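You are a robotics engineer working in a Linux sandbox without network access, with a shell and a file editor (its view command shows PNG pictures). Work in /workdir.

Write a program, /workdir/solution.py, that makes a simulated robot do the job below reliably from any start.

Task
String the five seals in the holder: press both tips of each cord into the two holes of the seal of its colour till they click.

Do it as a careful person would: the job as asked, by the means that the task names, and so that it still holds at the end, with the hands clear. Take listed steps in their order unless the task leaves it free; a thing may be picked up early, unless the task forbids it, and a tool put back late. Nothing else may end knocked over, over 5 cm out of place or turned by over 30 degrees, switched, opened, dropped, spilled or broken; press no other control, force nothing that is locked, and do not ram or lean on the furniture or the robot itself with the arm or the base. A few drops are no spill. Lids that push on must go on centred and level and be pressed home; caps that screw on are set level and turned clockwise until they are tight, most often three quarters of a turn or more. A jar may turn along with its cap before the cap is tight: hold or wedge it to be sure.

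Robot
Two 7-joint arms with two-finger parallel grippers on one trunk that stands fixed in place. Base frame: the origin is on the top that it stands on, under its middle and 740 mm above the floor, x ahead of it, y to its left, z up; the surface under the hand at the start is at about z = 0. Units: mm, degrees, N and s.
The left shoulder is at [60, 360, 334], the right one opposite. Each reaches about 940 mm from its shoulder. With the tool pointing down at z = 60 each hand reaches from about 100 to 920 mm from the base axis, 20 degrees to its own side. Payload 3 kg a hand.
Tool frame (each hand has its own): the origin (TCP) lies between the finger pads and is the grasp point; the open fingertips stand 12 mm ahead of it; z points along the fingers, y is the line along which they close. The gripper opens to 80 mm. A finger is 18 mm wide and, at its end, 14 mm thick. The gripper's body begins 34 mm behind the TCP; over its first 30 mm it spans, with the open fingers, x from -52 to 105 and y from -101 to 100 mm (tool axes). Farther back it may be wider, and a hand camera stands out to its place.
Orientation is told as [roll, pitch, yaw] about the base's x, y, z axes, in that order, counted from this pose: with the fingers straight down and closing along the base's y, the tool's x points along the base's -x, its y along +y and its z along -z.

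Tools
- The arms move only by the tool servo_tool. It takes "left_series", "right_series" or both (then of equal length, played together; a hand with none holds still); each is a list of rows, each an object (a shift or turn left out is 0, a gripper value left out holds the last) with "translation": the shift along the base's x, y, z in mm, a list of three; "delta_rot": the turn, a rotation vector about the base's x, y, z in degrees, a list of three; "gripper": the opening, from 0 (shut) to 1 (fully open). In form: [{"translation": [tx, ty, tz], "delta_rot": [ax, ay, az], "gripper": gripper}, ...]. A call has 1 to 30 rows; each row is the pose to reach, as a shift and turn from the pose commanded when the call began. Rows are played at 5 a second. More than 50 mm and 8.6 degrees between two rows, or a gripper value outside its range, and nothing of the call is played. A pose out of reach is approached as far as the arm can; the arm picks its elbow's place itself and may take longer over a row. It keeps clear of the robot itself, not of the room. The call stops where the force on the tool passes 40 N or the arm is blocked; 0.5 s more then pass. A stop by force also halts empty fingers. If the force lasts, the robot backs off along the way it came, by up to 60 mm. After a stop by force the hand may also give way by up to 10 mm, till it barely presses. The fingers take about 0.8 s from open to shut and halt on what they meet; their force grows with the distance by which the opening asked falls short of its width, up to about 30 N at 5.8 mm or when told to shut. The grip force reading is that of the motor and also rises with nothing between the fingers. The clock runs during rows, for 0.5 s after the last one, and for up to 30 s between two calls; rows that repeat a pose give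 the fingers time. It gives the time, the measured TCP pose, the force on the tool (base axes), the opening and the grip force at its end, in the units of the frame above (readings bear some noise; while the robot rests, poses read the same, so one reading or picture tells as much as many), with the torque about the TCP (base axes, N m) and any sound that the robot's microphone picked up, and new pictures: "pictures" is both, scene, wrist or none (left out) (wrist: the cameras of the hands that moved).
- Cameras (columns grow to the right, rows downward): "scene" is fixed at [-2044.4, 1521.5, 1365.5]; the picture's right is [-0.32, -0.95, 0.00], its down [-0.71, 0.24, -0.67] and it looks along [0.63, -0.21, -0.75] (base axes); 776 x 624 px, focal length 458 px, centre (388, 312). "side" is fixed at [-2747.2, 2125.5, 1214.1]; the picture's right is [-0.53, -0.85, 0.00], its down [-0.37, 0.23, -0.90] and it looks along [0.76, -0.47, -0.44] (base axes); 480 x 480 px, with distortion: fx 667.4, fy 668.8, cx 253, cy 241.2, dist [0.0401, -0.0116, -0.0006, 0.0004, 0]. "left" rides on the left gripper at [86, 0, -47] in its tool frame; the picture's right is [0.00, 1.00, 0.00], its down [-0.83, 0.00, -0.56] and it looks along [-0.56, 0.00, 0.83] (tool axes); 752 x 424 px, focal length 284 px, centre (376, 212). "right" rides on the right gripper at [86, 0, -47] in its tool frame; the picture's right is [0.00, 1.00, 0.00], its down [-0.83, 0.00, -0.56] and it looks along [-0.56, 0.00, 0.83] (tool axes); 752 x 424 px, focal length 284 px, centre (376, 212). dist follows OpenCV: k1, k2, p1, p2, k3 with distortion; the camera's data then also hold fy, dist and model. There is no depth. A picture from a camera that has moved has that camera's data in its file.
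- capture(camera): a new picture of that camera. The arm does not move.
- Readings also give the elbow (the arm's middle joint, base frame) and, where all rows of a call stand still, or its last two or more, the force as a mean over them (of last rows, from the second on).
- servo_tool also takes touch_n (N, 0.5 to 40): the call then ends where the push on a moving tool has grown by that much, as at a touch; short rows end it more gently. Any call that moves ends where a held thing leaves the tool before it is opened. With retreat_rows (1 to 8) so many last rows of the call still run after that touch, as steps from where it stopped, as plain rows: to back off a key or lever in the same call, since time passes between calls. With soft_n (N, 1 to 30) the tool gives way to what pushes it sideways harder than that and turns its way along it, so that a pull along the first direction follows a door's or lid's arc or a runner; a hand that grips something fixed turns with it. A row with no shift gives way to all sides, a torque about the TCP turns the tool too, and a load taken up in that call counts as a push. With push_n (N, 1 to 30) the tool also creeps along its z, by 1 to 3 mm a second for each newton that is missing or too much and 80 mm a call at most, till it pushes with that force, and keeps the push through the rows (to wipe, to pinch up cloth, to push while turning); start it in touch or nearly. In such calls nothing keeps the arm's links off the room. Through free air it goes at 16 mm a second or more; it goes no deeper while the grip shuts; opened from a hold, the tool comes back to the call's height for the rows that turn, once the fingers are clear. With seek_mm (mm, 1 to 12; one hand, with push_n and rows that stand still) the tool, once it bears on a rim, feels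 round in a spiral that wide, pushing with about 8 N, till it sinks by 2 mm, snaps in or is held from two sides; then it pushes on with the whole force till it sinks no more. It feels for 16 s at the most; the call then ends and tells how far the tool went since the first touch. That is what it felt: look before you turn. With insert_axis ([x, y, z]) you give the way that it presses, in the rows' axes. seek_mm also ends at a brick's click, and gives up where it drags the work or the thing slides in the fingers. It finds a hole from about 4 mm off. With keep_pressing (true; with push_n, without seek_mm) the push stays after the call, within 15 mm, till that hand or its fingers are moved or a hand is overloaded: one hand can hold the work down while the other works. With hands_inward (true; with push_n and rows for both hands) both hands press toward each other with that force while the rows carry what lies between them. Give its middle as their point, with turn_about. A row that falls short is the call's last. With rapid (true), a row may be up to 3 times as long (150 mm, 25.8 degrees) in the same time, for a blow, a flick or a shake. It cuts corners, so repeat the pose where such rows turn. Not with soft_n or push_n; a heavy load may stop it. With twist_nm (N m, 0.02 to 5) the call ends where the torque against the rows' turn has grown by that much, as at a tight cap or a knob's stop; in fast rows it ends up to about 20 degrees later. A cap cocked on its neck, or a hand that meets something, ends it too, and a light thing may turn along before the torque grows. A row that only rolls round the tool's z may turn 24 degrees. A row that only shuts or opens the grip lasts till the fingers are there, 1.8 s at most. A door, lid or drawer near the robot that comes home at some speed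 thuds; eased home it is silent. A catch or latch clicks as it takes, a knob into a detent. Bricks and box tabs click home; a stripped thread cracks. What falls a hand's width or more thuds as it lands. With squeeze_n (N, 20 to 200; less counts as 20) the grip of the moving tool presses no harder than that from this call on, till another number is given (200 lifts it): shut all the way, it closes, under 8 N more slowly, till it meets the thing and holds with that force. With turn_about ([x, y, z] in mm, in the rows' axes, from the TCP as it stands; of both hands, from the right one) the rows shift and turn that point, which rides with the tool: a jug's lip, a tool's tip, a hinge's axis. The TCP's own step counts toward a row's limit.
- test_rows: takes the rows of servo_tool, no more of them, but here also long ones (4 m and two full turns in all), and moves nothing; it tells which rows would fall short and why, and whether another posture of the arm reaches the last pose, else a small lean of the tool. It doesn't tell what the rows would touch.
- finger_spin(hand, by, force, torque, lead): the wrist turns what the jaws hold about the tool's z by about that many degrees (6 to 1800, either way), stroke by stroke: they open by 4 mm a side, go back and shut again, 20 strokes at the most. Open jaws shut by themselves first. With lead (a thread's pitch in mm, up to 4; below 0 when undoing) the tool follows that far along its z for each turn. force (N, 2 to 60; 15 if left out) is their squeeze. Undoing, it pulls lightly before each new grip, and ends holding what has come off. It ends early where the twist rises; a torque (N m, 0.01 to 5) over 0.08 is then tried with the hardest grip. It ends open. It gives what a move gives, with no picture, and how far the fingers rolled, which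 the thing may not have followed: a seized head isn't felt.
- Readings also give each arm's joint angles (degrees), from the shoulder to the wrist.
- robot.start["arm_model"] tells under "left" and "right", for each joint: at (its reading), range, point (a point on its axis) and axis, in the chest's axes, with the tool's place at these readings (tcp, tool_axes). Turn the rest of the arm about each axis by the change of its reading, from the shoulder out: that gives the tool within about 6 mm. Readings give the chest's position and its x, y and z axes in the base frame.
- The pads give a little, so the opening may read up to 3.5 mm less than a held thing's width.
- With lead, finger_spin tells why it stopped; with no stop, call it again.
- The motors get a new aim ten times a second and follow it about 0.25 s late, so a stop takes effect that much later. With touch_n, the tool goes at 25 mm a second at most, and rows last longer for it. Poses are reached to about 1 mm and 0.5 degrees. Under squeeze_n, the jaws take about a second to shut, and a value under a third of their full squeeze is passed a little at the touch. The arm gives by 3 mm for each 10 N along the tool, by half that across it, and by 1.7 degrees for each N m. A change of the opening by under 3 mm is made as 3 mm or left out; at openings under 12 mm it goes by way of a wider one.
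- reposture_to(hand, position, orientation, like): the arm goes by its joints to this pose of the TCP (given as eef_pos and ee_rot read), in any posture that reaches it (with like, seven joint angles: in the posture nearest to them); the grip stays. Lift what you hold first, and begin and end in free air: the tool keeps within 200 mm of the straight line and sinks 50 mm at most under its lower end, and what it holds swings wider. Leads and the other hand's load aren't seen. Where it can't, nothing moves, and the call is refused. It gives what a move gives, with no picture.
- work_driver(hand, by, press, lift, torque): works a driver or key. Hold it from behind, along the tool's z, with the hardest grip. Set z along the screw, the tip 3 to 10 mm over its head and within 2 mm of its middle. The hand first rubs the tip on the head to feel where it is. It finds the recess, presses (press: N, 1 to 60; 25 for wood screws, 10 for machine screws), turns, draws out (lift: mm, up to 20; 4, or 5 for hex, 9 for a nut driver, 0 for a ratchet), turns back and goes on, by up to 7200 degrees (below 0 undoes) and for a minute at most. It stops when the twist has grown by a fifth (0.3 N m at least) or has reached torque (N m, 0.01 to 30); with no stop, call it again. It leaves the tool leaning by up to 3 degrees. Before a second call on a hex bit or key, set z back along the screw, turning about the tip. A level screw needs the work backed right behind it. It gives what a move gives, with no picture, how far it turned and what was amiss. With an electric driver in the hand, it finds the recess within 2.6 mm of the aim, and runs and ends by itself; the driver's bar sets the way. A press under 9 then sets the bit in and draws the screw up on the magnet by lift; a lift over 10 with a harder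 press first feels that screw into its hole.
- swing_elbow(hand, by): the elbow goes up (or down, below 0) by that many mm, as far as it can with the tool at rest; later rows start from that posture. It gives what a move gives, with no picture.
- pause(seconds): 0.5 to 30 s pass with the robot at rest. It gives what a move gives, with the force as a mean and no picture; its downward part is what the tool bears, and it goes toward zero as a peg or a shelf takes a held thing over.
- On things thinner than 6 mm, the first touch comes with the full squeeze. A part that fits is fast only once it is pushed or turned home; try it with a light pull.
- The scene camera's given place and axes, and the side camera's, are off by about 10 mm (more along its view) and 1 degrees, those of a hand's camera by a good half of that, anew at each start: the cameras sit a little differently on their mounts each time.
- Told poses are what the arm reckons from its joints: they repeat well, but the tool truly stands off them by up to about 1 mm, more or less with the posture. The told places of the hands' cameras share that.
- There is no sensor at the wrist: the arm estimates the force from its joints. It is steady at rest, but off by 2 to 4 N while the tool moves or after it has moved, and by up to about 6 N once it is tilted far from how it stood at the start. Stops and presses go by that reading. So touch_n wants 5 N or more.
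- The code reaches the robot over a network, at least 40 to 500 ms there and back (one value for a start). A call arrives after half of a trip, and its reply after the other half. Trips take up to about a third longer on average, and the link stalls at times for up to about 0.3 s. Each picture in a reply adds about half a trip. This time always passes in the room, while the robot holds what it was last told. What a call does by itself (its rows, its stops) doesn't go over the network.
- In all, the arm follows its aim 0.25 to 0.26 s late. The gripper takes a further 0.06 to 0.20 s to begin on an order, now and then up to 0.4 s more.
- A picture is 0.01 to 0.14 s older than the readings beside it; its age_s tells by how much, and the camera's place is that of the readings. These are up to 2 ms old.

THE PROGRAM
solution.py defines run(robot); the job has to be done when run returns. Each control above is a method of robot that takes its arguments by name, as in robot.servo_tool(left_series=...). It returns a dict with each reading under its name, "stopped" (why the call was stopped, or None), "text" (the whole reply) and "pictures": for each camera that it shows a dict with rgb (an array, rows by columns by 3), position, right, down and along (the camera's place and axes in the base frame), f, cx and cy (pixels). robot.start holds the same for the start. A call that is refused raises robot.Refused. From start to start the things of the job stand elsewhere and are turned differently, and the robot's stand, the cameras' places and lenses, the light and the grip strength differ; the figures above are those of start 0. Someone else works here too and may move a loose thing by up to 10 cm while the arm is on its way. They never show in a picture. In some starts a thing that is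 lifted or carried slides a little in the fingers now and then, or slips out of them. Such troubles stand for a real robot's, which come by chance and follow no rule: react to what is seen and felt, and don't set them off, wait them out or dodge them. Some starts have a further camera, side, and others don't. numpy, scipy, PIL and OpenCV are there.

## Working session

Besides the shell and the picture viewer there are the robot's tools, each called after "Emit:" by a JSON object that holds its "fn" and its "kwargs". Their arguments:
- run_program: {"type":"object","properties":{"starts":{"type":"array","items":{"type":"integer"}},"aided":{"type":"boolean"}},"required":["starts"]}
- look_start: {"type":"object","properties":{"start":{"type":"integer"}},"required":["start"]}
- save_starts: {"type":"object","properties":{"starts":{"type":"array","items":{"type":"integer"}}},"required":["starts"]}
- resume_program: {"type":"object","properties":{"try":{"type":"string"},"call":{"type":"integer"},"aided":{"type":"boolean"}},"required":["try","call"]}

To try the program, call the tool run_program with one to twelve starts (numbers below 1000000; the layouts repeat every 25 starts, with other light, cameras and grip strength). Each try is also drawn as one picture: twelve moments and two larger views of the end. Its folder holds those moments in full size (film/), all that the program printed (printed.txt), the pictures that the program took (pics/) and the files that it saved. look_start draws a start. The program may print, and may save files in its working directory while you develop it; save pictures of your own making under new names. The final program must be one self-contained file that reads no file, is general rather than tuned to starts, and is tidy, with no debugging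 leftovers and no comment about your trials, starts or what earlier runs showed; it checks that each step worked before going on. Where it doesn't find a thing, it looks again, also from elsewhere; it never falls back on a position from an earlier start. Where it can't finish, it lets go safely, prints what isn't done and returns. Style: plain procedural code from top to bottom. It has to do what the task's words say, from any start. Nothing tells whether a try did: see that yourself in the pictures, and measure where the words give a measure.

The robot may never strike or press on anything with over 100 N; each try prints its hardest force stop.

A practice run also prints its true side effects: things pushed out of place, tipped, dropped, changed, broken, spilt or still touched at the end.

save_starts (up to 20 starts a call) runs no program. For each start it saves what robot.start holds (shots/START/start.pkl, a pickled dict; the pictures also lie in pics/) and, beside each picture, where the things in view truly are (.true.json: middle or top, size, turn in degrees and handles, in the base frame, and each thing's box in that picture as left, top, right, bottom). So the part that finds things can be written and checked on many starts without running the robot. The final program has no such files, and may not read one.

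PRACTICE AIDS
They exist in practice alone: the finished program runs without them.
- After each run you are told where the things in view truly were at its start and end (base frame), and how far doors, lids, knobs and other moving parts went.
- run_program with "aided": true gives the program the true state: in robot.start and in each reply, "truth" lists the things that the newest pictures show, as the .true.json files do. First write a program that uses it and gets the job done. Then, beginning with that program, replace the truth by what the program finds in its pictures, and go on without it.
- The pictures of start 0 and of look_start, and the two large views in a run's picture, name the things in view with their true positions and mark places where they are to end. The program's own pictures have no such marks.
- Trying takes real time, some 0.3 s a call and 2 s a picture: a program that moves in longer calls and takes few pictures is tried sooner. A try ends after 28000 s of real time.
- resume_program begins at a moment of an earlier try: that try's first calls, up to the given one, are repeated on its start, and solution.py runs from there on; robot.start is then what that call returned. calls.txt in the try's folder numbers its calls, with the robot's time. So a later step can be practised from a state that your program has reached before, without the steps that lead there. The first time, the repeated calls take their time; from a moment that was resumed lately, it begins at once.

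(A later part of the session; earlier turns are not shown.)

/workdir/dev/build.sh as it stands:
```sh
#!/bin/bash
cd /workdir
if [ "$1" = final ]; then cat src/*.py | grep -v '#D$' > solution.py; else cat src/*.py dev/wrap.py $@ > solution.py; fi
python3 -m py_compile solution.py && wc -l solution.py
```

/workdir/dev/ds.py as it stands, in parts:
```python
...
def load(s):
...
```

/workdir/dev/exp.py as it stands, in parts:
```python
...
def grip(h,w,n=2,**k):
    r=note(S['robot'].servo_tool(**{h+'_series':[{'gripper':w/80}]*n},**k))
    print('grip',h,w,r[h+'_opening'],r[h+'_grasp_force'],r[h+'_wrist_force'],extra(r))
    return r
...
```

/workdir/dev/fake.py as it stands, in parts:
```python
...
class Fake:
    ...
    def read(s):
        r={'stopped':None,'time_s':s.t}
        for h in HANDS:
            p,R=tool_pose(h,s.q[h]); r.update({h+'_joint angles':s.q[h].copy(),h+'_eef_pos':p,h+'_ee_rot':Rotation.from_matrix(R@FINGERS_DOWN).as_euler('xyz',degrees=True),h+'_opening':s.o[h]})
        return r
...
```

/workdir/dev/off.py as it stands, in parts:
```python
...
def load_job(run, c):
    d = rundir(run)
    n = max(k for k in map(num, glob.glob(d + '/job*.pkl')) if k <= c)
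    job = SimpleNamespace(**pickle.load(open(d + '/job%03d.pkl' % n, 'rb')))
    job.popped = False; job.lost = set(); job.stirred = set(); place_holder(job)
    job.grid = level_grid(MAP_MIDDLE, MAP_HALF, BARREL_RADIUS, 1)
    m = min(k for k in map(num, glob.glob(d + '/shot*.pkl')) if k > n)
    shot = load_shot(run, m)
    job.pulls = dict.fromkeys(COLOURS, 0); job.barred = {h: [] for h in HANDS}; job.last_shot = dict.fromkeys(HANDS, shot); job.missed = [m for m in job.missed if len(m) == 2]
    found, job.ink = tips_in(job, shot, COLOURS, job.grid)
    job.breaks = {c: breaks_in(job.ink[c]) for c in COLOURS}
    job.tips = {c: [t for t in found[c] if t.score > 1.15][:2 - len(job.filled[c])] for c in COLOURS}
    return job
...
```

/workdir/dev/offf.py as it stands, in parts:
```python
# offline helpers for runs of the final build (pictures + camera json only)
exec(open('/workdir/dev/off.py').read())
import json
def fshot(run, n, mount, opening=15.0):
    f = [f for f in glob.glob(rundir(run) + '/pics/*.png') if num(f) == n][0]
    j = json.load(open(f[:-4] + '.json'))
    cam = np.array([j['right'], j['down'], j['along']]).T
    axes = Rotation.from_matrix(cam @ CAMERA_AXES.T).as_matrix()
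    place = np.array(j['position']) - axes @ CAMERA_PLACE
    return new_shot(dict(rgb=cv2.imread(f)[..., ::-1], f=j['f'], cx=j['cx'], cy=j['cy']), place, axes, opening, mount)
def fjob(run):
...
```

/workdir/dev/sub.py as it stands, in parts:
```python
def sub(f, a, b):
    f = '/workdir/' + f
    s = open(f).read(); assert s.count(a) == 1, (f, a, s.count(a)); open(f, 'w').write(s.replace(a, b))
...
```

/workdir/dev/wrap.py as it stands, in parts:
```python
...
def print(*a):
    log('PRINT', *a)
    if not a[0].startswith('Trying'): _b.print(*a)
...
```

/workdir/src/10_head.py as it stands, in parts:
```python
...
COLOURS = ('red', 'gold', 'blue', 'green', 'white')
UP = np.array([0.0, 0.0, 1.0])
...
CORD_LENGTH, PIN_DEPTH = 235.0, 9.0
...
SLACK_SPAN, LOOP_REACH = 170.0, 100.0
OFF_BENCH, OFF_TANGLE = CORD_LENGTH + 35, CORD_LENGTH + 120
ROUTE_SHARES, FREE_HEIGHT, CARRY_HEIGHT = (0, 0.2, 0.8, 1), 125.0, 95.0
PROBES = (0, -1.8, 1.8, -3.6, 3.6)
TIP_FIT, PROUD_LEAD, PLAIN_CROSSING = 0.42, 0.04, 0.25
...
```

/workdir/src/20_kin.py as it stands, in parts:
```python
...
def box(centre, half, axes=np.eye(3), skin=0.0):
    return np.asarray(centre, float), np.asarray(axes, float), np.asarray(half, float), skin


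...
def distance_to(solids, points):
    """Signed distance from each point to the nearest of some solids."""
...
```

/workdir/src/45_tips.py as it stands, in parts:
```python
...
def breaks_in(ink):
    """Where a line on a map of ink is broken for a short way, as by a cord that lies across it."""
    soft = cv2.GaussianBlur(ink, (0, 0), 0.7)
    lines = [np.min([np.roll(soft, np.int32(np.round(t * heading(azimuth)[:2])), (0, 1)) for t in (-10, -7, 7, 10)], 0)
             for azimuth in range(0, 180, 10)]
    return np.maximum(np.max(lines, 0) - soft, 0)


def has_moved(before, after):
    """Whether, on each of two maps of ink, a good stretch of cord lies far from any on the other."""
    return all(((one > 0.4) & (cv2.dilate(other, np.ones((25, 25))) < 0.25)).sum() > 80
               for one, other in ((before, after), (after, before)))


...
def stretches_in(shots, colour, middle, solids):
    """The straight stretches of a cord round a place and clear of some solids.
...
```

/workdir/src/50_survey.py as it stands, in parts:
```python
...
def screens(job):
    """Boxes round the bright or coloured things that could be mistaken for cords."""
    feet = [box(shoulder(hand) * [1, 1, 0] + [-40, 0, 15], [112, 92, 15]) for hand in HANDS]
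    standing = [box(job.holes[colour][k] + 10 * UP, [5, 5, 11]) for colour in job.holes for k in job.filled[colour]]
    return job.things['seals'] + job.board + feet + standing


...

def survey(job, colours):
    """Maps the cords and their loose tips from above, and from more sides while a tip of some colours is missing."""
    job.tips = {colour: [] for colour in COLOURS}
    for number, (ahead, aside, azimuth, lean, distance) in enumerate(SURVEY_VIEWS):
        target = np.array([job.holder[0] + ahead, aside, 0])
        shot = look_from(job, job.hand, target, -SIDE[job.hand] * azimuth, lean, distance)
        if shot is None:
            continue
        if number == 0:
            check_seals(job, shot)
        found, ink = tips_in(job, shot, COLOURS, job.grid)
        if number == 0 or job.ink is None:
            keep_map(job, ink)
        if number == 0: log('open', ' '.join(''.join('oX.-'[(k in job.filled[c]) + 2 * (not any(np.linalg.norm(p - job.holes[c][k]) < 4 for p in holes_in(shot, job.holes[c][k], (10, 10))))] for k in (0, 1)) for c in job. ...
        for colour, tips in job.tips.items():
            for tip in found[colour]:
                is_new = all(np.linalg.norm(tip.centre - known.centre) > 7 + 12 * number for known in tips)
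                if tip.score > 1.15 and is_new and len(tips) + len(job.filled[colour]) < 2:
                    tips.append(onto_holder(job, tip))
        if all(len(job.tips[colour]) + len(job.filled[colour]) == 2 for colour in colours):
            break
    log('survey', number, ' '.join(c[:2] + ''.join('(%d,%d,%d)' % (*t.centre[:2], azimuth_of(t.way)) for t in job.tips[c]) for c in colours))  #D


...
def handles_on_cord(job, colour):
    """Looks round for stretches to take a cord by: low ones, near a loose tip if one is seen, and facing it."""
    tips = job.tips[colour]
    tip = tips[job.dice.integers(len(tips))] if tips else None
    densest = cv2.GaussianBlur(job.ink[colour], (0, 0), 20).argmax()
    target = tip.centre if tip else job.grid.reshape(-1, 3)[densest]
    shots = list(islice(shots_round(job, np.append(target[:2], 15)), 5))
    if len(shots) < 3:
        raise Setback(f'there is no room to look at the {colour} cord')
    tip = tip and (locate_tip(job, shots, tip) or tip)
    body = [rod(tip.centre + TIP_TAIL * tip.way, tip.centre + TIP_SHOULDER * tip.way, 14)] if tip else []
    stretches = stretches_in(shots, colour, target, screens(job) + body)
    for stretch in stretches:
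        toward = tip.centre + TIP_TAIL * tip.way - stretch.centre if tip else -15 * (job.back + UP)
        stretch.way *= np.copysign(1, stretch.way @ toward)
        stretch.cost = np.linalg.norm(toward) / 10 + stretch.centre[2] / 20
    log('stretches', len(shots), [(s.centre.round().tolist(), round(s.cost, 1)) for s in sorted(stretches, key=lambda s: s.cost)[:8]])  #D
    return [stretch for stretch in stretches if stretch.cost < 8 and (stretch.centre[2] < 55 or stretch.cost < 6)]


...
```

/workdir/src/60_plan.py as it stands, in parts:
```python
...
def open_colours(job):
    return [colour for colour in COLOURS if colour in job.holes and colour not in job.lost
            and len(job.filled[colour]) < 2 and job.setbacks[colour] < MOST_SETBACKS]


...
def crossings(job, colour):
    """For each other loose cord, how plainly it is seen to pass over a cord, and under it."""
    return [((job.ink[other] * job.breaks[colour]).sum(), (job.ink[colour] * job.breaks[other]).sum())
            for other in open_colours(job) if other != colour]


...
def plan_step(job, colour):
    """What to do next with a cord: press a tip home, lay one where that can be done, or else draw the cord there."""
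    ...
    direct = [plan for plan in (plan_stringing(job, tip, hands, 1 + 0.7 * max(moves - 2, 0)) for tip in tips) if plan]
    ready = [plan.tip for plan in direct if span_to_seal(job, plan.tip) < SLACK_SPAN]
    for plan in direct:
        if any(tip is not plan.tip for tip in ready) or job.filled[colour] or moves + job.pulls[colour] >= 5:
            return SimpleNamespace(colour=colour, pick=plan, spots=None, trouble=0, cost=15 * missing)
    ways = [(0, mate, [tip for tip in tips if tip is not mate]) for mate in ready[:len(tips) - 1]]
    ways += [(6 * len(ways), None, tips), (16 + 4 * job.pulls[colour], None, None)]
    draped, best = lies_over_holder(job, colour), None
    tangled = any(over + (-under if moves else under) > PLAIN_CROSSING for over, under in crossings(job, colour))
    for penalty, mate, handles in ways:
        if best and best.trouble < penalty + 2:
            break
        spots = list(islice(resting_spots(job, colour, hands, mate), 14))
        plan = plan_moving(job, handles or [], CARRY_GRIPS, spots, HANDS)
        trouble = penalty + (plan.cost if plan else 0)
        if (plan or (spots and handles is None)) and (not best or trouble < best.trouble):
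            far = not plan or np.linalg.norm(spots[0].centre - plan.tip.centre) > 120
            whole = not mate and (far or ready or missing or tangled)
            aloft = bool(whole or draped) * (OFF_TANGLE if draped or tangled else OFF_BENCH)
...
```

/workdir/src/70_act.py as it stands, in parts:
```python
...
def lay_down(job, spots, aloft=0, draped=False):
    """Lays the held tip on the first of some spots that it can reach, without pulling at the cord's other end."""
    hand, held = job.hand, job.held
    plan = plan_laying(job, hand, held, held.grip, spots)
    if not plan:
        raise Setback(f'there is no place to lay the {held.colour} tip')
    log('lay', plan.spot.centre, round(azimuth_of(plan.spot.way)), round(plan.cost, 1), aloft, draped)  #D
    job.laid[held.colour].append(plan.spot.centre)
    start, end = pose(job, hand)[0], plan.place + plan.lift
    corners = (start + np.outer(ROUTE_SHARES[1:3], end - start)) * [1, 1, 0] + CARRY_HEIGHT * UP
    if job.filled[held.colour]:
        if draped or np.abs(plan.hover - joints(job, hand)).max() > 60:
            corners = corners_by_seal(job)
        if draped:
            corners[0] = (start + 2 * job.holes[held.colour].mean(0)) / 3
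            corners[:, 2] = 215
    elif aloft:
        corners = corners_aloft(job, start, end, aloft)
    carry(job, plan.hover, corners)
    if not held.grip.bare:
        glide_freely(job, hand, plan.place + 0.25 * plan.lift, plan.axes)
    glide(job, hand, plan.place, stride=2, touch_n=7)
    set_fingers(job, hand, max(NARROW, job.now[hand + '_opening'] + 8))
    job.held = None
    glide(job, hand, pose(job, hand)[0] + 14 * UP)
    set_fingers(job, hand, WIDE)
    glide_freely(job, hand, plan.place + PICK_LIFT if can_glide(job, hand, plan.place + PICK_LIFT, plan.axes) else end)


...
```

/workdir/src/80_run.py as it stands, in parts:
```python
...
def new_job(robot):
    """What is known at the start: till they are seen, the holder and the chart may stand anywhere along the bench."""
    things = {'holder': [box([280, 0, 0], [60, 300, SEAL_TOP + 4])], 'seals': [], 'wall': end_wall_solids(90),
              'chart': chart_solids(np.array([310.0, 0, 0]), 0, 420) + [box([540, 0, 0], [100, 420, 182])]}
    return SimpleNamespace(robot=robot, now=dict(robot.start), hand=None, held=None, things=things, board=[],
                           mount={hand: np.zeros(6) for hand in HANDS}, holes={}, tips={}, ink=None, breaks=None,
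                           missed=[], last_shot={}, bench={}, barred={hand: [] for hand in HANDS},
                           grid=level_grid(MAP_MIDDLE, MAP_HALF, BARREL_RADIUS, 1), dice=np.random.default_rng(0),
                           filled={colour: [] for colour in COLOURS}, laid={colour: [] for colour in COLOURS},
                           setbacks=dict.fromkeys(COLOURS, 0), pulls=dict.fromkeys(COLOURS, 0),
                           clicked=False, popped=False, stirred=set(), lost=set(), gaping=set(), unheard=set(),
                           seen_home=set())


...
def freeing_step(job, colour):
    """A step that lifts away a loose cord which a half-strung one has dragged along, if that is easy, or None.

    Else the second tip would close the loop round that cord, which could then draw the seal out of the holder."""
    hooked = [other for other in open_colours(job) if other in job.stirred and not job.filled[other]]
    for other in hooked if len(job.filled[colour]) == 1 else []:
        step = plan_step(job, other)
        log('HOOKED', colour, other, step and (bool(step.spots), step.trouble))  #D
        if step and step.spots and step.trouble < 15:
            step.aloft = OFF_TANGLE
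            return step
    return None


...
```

View /tmp/v.png

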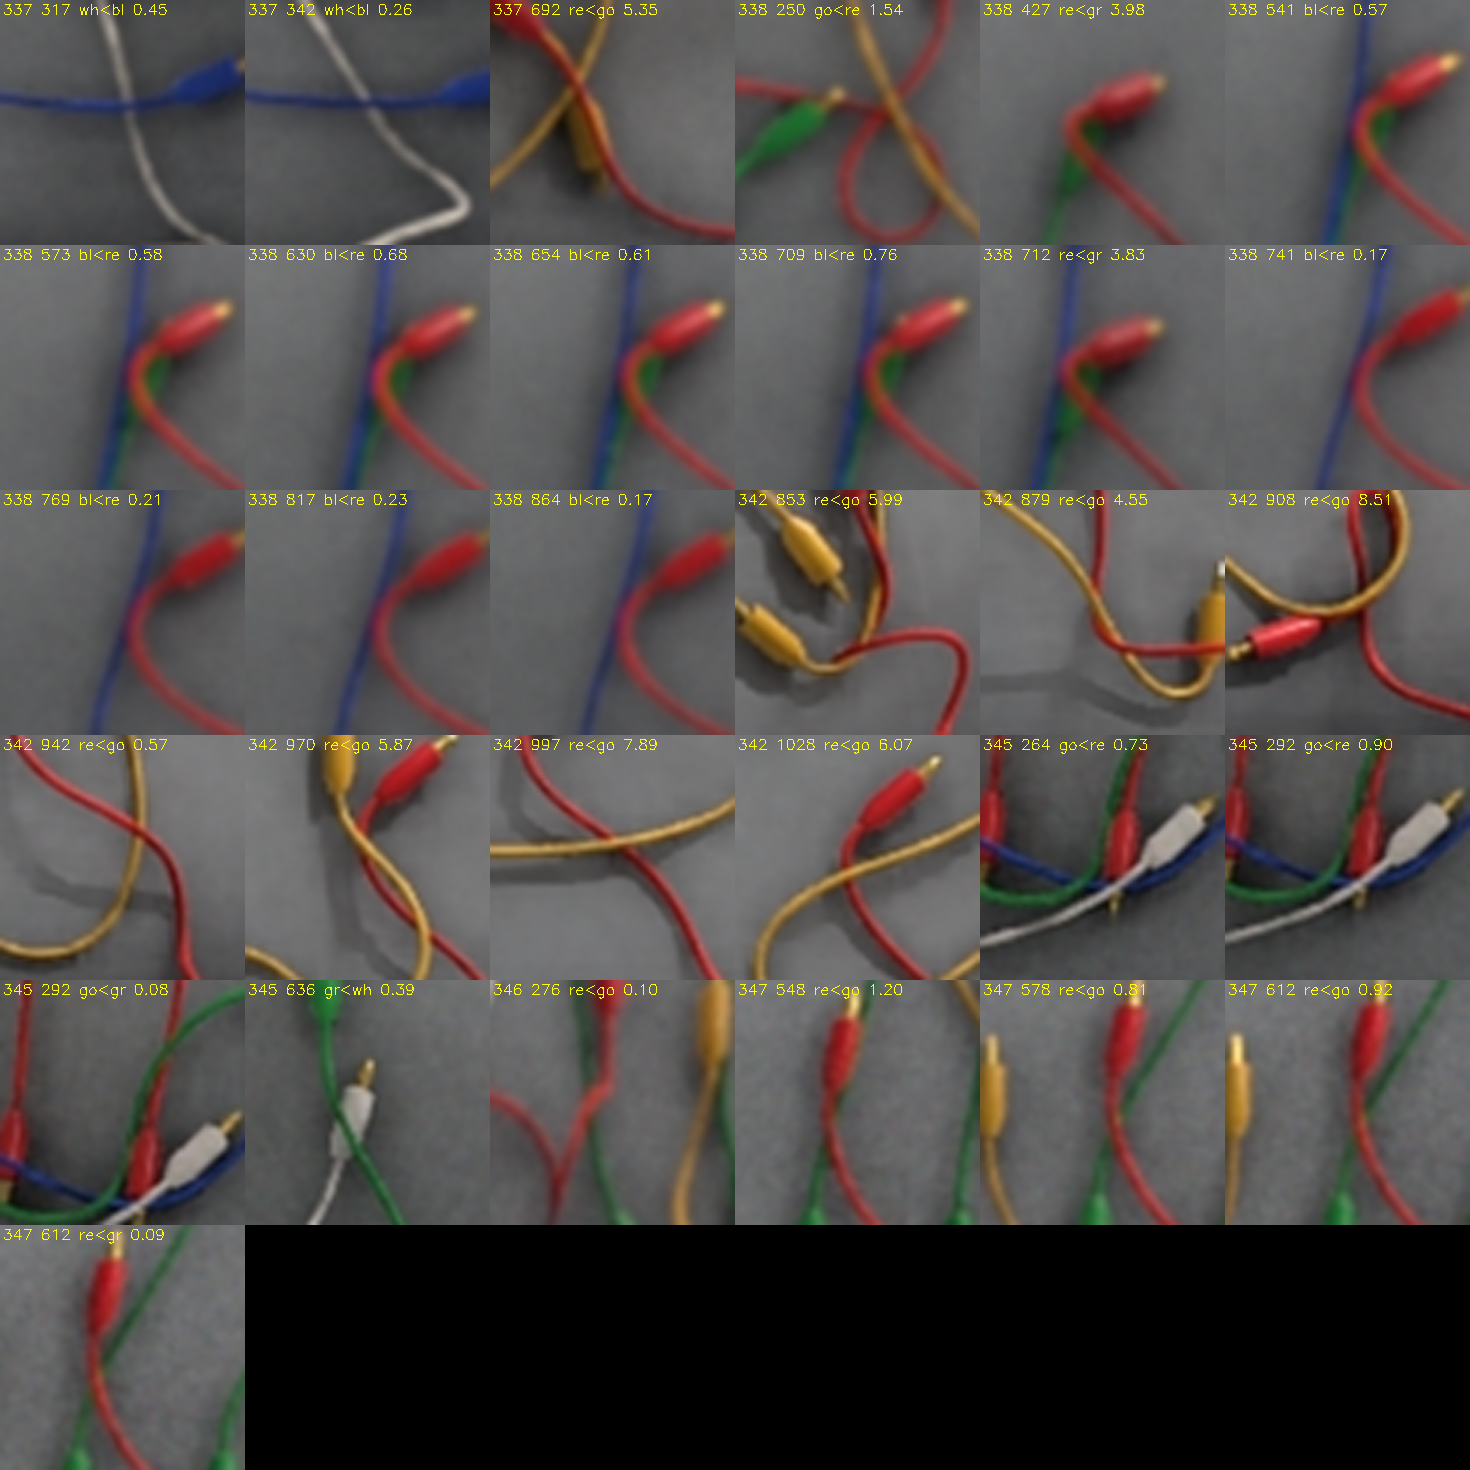

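```bash
cd /workdir && cat > /tmp/t6.py <<'EOF'
exec(open('/workdir/dev/off.py').read())
R = pickle.load(open('/tmp/surveys.pkl', 'rb'))
prev = None; tiles = []
for r in R:
    ink = {c: np.float32(v) / 255 for c, v in r['ink'].items()}
    if prev and prev[0] == r['run']:
        moved = [c for c in COLOURS if has_moved(prev[1][c], ink[c])]
        if len(moved) > 1:
            for a, b in combinations(moved, 2): pairs.add((a, b))
            br = {c: breaks_in(ink[c]) for c in moved}
            print(r['run'][-3:], r['n'], 'moved', ' '.join('%s%d' % (c[:2], r['filled'][c]) for c in moved), ['%s-%s %.1f' % (a[:2], b[:2], (ink[a] * br[b] + ink[b] * br[a]).sum()) for a, b in combinations(moved, 2)])
        for a, b in list(pairs):
            if sorted([r['filled'][a], r['filled'][b]]) == [0, 1]:
                pairs.discard((a, b))
                s = (ink[a] * breaks_in(ink[b]) + ink[b] * breaks_in(ink[a])).sum()
                print('     at half', r['n'], a, b, '%.2f' % s, 'FREE' * int(s > 0.25))
                if s > 0.05 or (a in moved and b in moved):
                    t = r['rgb'][90:330, 140:660, ::-1].copy()
                    cv2.putText(t, '%s %d %s %s %.2f' % (r['run'][-3:], r['n'], a, b, s), (2, 14), 0, 0.5, (0, 255, 255), 1); tiles.append(t)
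    else: pairs = set()
    prev = r['run'], ink
while len(tiles) % 3: tiles.append(0 * tiles[0])
cv2.imwrite('/tmp/v.png', np.vstack([np.hstack(tiles[i:i + 3]) for i in range(0, len(tiles), 3)]))
EOF
python3 /tmp/t6.py | cut -c1-130
```

```text
337 232 moved re0 go0 bl0 gr0 wh0 ['re-go 66.9', 're-bl 0.0', 're-gr 0.4', 're-wh 0.0', 'go-bl 0.0', 'go-gr 3.8', 'go-wh 0.0', 'bl
     at half 317 gold white 0.00 
     at half 317 red white 0.00 
     at half 317 blue white 1.55 FREE
     at half 317 green white 0.00 
     at half 504 blue green 0.00 
     at half 504 red green 0.00 
     at half 504 gold green 0.00 
     at half 692 red blue 0.00 
     at half 692 red gold 23.79 FREE
     at half 848 gold blue 0.62 FREE
337 924 moved go2 bl0 ['go-bl 1.0']
337 995 moved bl1 wh2 ['bl-wh 0.0']
337 1096 moved go2 bl1 gr2 wh2 ['go-bl 12.8', 'go-gr 0.0', 'go-wh 3.0', 'bl-gr 10.9', 'bl-wh 0.9', 'gr-wh 0.0']
338 741 moved bl1 gr0 wh2 ['bl-gr 0.0', 'bl-wh 0.0', 'gr-wh 0.0']
     at half 741 blue green 0.00 
339 586 moved re2 go2 gr2 ['re-go 5.1', 're-gr 0.0', 'go-gr 0.0']
339 617 moved re2 go2 gr2 wh0 ['re-go 11.9', 're-gr 0.0', 're-wh 0.0', 'go-gr 0.0', 'go-wh 0.0', 'gr-wh 0.0']
342 577 moved bl2 wh2 ['bl-wh 0.3']
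342 606 moved re0 go0 bl2 wh2 ['re-go 130.5', 're-bl 0.0', 're-wh 0.0', 'go-bl 0.0', 'go-wh 0.0', 'bl-wh 0.0']
342 640 moved re0 go0 gr0 ['re-go 120.2', 're-gr 0.0', 'go-gr 0.0']
     at half 726 red green 0.00 
     at half 726 gold green 0.00 
     at half 853 red gold 22.22 FREE
342 879 moved re1 go0 ['re-go 31.3']
     at half 879 red gold 31.28 FREE
342 908 moved re1 go0 ['re-go 22.6']
     at half 908 red gold 22.59 FREE
342 942 moved re1 go0 ['re-go 4.5']
     at half 942 red gold 4.46 FREE
343 82 moved re0 wh0 ['re-wh 4.2']
     at half 335 red white 0.00 
344 733 moved bl0 wh0 ['bl-wh 10.0']
344 736 moved re2 gr2 ['re-gr 0.0']
344 766 moved re2 bl0 gr2 ['re-bl 0.0', 're-gr 0.0', 'bl-gr 0.0']
     at half 850 blue white 6.19 FREE
345 116 moved gr0 wh0 ['gr-wh 0.0']
345 373 moved re0 bl0 gr0 wh0 ['re-bl 2.5', 're-gr 0.0', 're-wh 0.0', 'bl-gr 0.0', 'bl-wh 1.3', 'gr-wh 2.1']
     at half 636 blue green 0.00 
     at half 636 red green 0.00 
     at half 636 green white 2.77 FREE
     at half 889 blue white 0.01 
346 313 moved re0 bl2 gr0 ['re-bl 0.0', 're-gr 0.0', 'bl-gr 0.0']
     at half 366 red green 0.00 
346 478 moved re0 wh0 ['re-wh 1.5']
346 672 moved re0 wh0 ['re-wh 1.4']
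346 704 moved re0 wh0 ['re-wh 1.5']
     at half 817 red white 0.00 
348 477 moved re0 gr0 ['re-gr 0.0']
     at half 560 red green 0.00 
```

View /tmp/v.png

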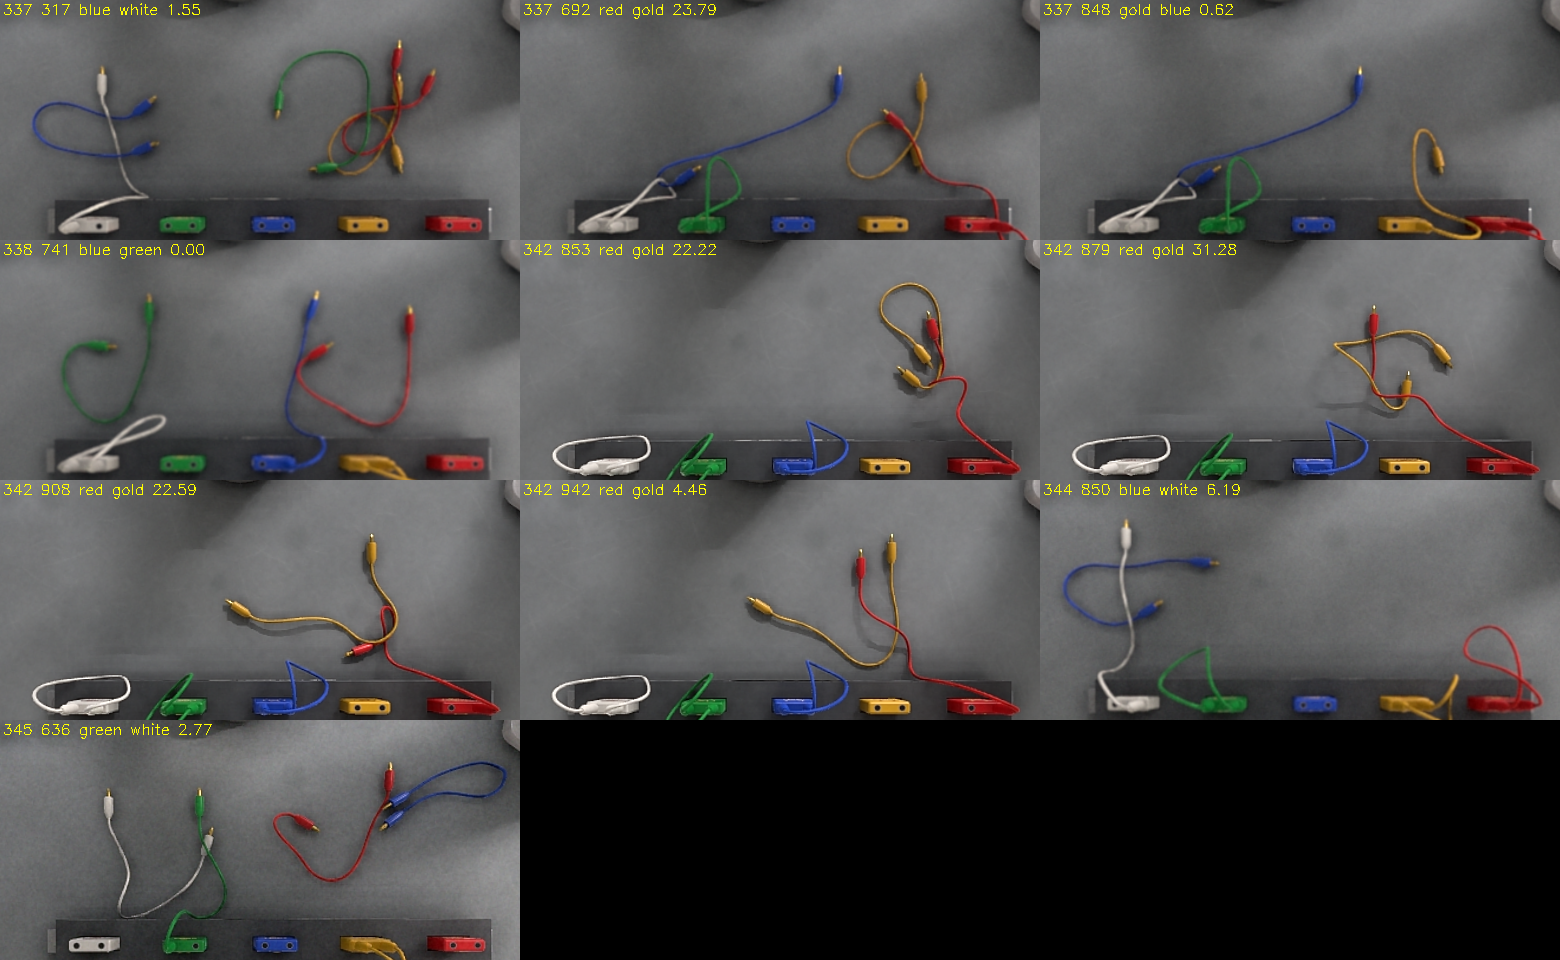

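```bash
cd /workdir && cat dev/sub.py | head -20; grep -n "crossings(" src/*.py; cat > /tmp/e.py <<'EOF'
exec(open('/workdir/dev/sub.py').read())
import os; os.chdir('/workdir')
def rep(f, a, b):
    s = open('src/' + f).read(); assert s.count(a) == 1, (f, a, s.count(a)); open('src/' + f, 'w').write(s.replace(a, b))
rep('50_survey.py', '''def survey(job, colours):
''', '''def likeliest_first(job, tips):
    """What seems to be a tip on the holder comes last: from above, the arch of a half-strung cord looks like one."""
    return sorted(tips, key=lambda tip: 0.4 * (distance_to(job.things['holder'], tip.centre) < 3) - tip.score)


def survey(job, colours):
''')
rep('50_survey.py', "            for tip in found[colour]:\n", "            for tip in likeliest_first(job, found[colour]):\n")
rep('50_survey.py', '''    """Looks round for stretches to take a cord by: low ones, near a loose tip if one is seen, and facing it."""
''', '''    """Looks round for stretches to take a cord by: low ones, near a loose tip if one is seen, and facing it.

    The arch that rises from a strung tip is left alone, as a pull there would lift the seal out of the holder."""
''')
rep('50_survey.py', '''    stretches = stretches_in(shots, colour, target, screens(job) + body)
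''', '''    arch = [box(job.holes[colour][k] + 35 * UP, [0, 0, 0], skin=50) for k in job.filled[colour]]
    stretches = stretches_in(shots, colour, target, screens(job) + body + arch)
''')
rep('70_act.py', "            corners[:, 2] = 215\n", "            corners[:, 2] = OVER_SEALS - HANGING_END * held.grip.bare\n")
rep('10_head.py', "OFF_BENCH, OFF_TANGLE = CORD_LENGTH + 35, CORD_LENGTH + 120\n", "OFF_BENCH, OFF_TANGLE, OVER_SEALS, HANGING_END = CORD_LENGTH + 35, CORD_LENGTH + 120, 215.0, 50.0\n")
rep('60_plan.py', '''    return [((job.ink[other] * job.breaks[colour]).sum(), (job.ink[colour] * job.breaks[other]).sum())
            for other in open_colours(job) if other != colour]
''', '''    return {other: ((job.ink[other] * job.breaks[colour]).sum(), (job.ink[colour] * job.breaks[other]).sum())
            for other in open_colours(job) if other != colour}
''')
rep('60_plan.py', '''    tangled = any(over + (-under if moves else under) > PLAIN_CROSSING for over, under in crossings(job, colour))
''', '''    tangled = any(over + (-under if moves else under) > PLAIN_CROSSING
                  for over, under in crossings(job, colour).values())
''')
rep('80_run.py', "for over, under in crossings(job, colour))", "for over, under in crossings(job, colour).values())")
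rep('80_run.py', '''    Else the second tip would close the loop round that cord, which could then draw the seal out of the holder."""
    hooked = [other for other in open_colours(job) if other in job.stirred and not job.filled[other]]
    for other in hooked if len(job.filled[colour]) == 1 else []:
''', '''    Else the second tip would close the loop round that cord, which could then draw the seal out of the holder.
    A cord that was dragged in an earlier step counts as long as it seems to pass over the other."""
    job.dragged[colour] |= job.stirred
    hooked = [other for other, (over, _) in crossings(job, colour).items() if other in job.dragged[colour]
              and not job.filled[other] and (other in job.stirred or over > PLAIN_CROSSING)]
    for other in hooked if len(job.filled[colour]) == 1 else []:
        job.dragged[colour].remove(other)
''')
rep('80_run.py', "seen_home=set())", "seen_home=set(), dragged={colour: set() for colour in COLOURS})")
EOF
python3 /tmp/e.py && sed -i "s/job.stirred = set(); place_holder/job.stirred = set(); job.dragged = {c: set() for c in COLOURS}; place_holder/" dev/off.py && sed -n '/^def freeing_step/,/^def do_step/p' src/80_run.py && python3 - <<'EOF'
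exec(open('/workdir/dev/offf.py').read())
run = '036_start337'
job = fjob(run)
job.filled.update(red=[0, 1], green=[0, 1], white=[0, 1], gold=[1]); job.hand = 'right'
m = job.mount['right']
look_from = lambda job, *a: fshot(run, 848, m)
survey(job, ['gold'])
step = plan_step(job, 'gold')
print('step', step.pick and (step.pick.hand, step.pick.tip.centre, step.pick.grip), step.trouble, step.draped, step.aloft)
shots_round = lambda job, t: iter([fshot(run, n, m) for n in (852, 855, 859, 863, 866)])
handles_on_cord(job, 'gold')
likeliest_first = lambda job, tips: tips
survey(job, ['gold']); handles_on_cord(job, 'gold')
EOF
```

```text
def sub(f, a, b):
    f = '/workdir/' + f
    s = open(f).read(); assert s.count(a) == 1, (f, a, s.count(a)); open(f, 'w').write(s.replace(a, b))
def redef(f, name, text):
    import re
    f = '/workdir/' + f
    s = open(f).read()
    m = re.search(r'^def %s\(.*?(?=^\n\n|\Z)' % name, s, re.S | re.M)
    assert m, name
    end = m.end() + (2 if not text else 0)
    open(f, 'w').write(s[:m.start()] + text.lstrip('\n') + s[end:])
src/60_plan.py:229:def crossings(job, colour):
src/60_plan.py:255:    tangled = any(over + (-under if moves else under) > PLAIN_CROSSING for over, under in crossings(job, colour))
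src/80_run.py:19:    covered = any(over - under > PLAIN_CROSSING for over, under in crossings(job, colour))
def freeing_step(job, colour):
    """A step that lifts away a loose cord which a half-strung one has dragged along, if that is easy, or None.

    Else the second tip would close the loop round that cord, which could then draw the seal out of the holder.
    A cord that was dragged in an earlier step counts as long as it seems to pass over the other."""
    job.dragged[colour] |= job.stirred
    hooked = [other for other, (over, _) in crossings(job, colour).items() if other in job.dragged[colour]
              and not job.filled[other] and (other in job.stirred or over > PLAIN_CROSSING)]
    for other in hooked if len(job.filled[colour]) == 1 else []:
        job.dragged[colour].remove(other)
        step = plan_step(job, other)
        log('HOOKED', colour, other, step and (bool(step.spots), step.trouble))  #D
        if step and step.spots and step.trouble < 15:
            step.aloft = OFF_TANGLE
            return step
    return None


def do_step(job, step):
chart (array([409.7,  96. ,  -0. ]), -4.0)
open -- o- oo -- --
survey 0 go(210,157,10)Traceback (most recent call last):
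  File "<stdin>", line 9, in <module>
AttributeError: 'types.SimpleNamespace' object has no attribute 'draped'
```

```bash
cd /workdir && python3 - <<'EOF'
exec(open('/workdir/dev/offf.py').read())
run = '036_start337'
job = fjob(run)
job.filled.update(red=[0, 1], green=[0, 1], white=[0, 1], gold=[1]); job.hand = 'right'
m = job.mount['right']
look_from = lambda job, *a: fshot(run, 848, m)
survey(job, ['gold'])
step = plan_step(job, 'gold')
print('step', step.pick and (step.pick.hand, step.pick.tip.centre, step.pick.grip), step.trouble, step.spots)
shots_round = lambda job, t: iter([fshot(run, n, m) for n in (852, 855, 859, 863, 866)])
handles_on_cord(job, 'gold')
likeliest_first = lambda job, tips: tips
survey(job, ['gold']); handles_on_cord(job, 'gold')
EOF
dev/build.sh; ls dev
```

```text
chart (array([409.7,  96. ,  -0. ]), -4.0)
open -- o- oo -- --
survey 0 go(210,157,10)
step ('right', array([210.9, 157.7,   4. ]), namespace(lean=45, flip=0, skew=0, at=-7.3, opening=15.0, bare=False)) 0 None
fit [210.3 158.3   3.4] 13 0 
stretches 5 [([184.0, 148.0, 7.0], 1.8), ([181.0, 140.0, 12.0], 2.8), ([184.0, 133.0, 18.0], 3.8), ([192.0, 128.0, 24.0], 4.5), ([201.0, 125.0, 26.0], 5.1), ([210.0, 124.0, 30.0], 5.7), ([222.0, 124.0, 32.0], 6.6), ([229.0, 124.0, 32.0], 7.0)]
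open -- o- oo -- --
survey 0 go(283,171,90)
fit [276.5 157.9  65.9] 144 64 
stretches 5 [([266.0, 157.0, 44.0], 4.1), ([263.0, 148.0, 37.0], 4.4), ([258.0, 141.0, 32.0], 5.0), ([251.0, 132.0, 32.0], 6.0), ([245.0, 127.0, 32.0], 6.7), ([237.0, 124.0, 32.0], 7.4), ([230.0, 124.0, 32.0], 8.0), ([222.0, 123.0, 31.0], 8.6)]
2108 solution.py
aims.py
base.py
build.sh
col.py
data.py
drag.py
ds.py
exp.py
exp2.py
exp3.py
exp4.py
exp5.py
exp6.py
exp7.py
exp8.py
exp9.py
fake.py
fin.py
fp.py
frompics.py
gapset.py
heldpics.py
kin.py
last.py
layouts.pkl
lg.sh
mont.py
mounts_cam.pkl
mounts_eef.pkl
names.py
off.py
offf.py
pic.py
pinches.py
probe.py
probes.py
seat.py
starts.pkl
sub.py
sum.py
surveys.py
tails.py
track.py
unused.py
ways.py
wrap.py
```

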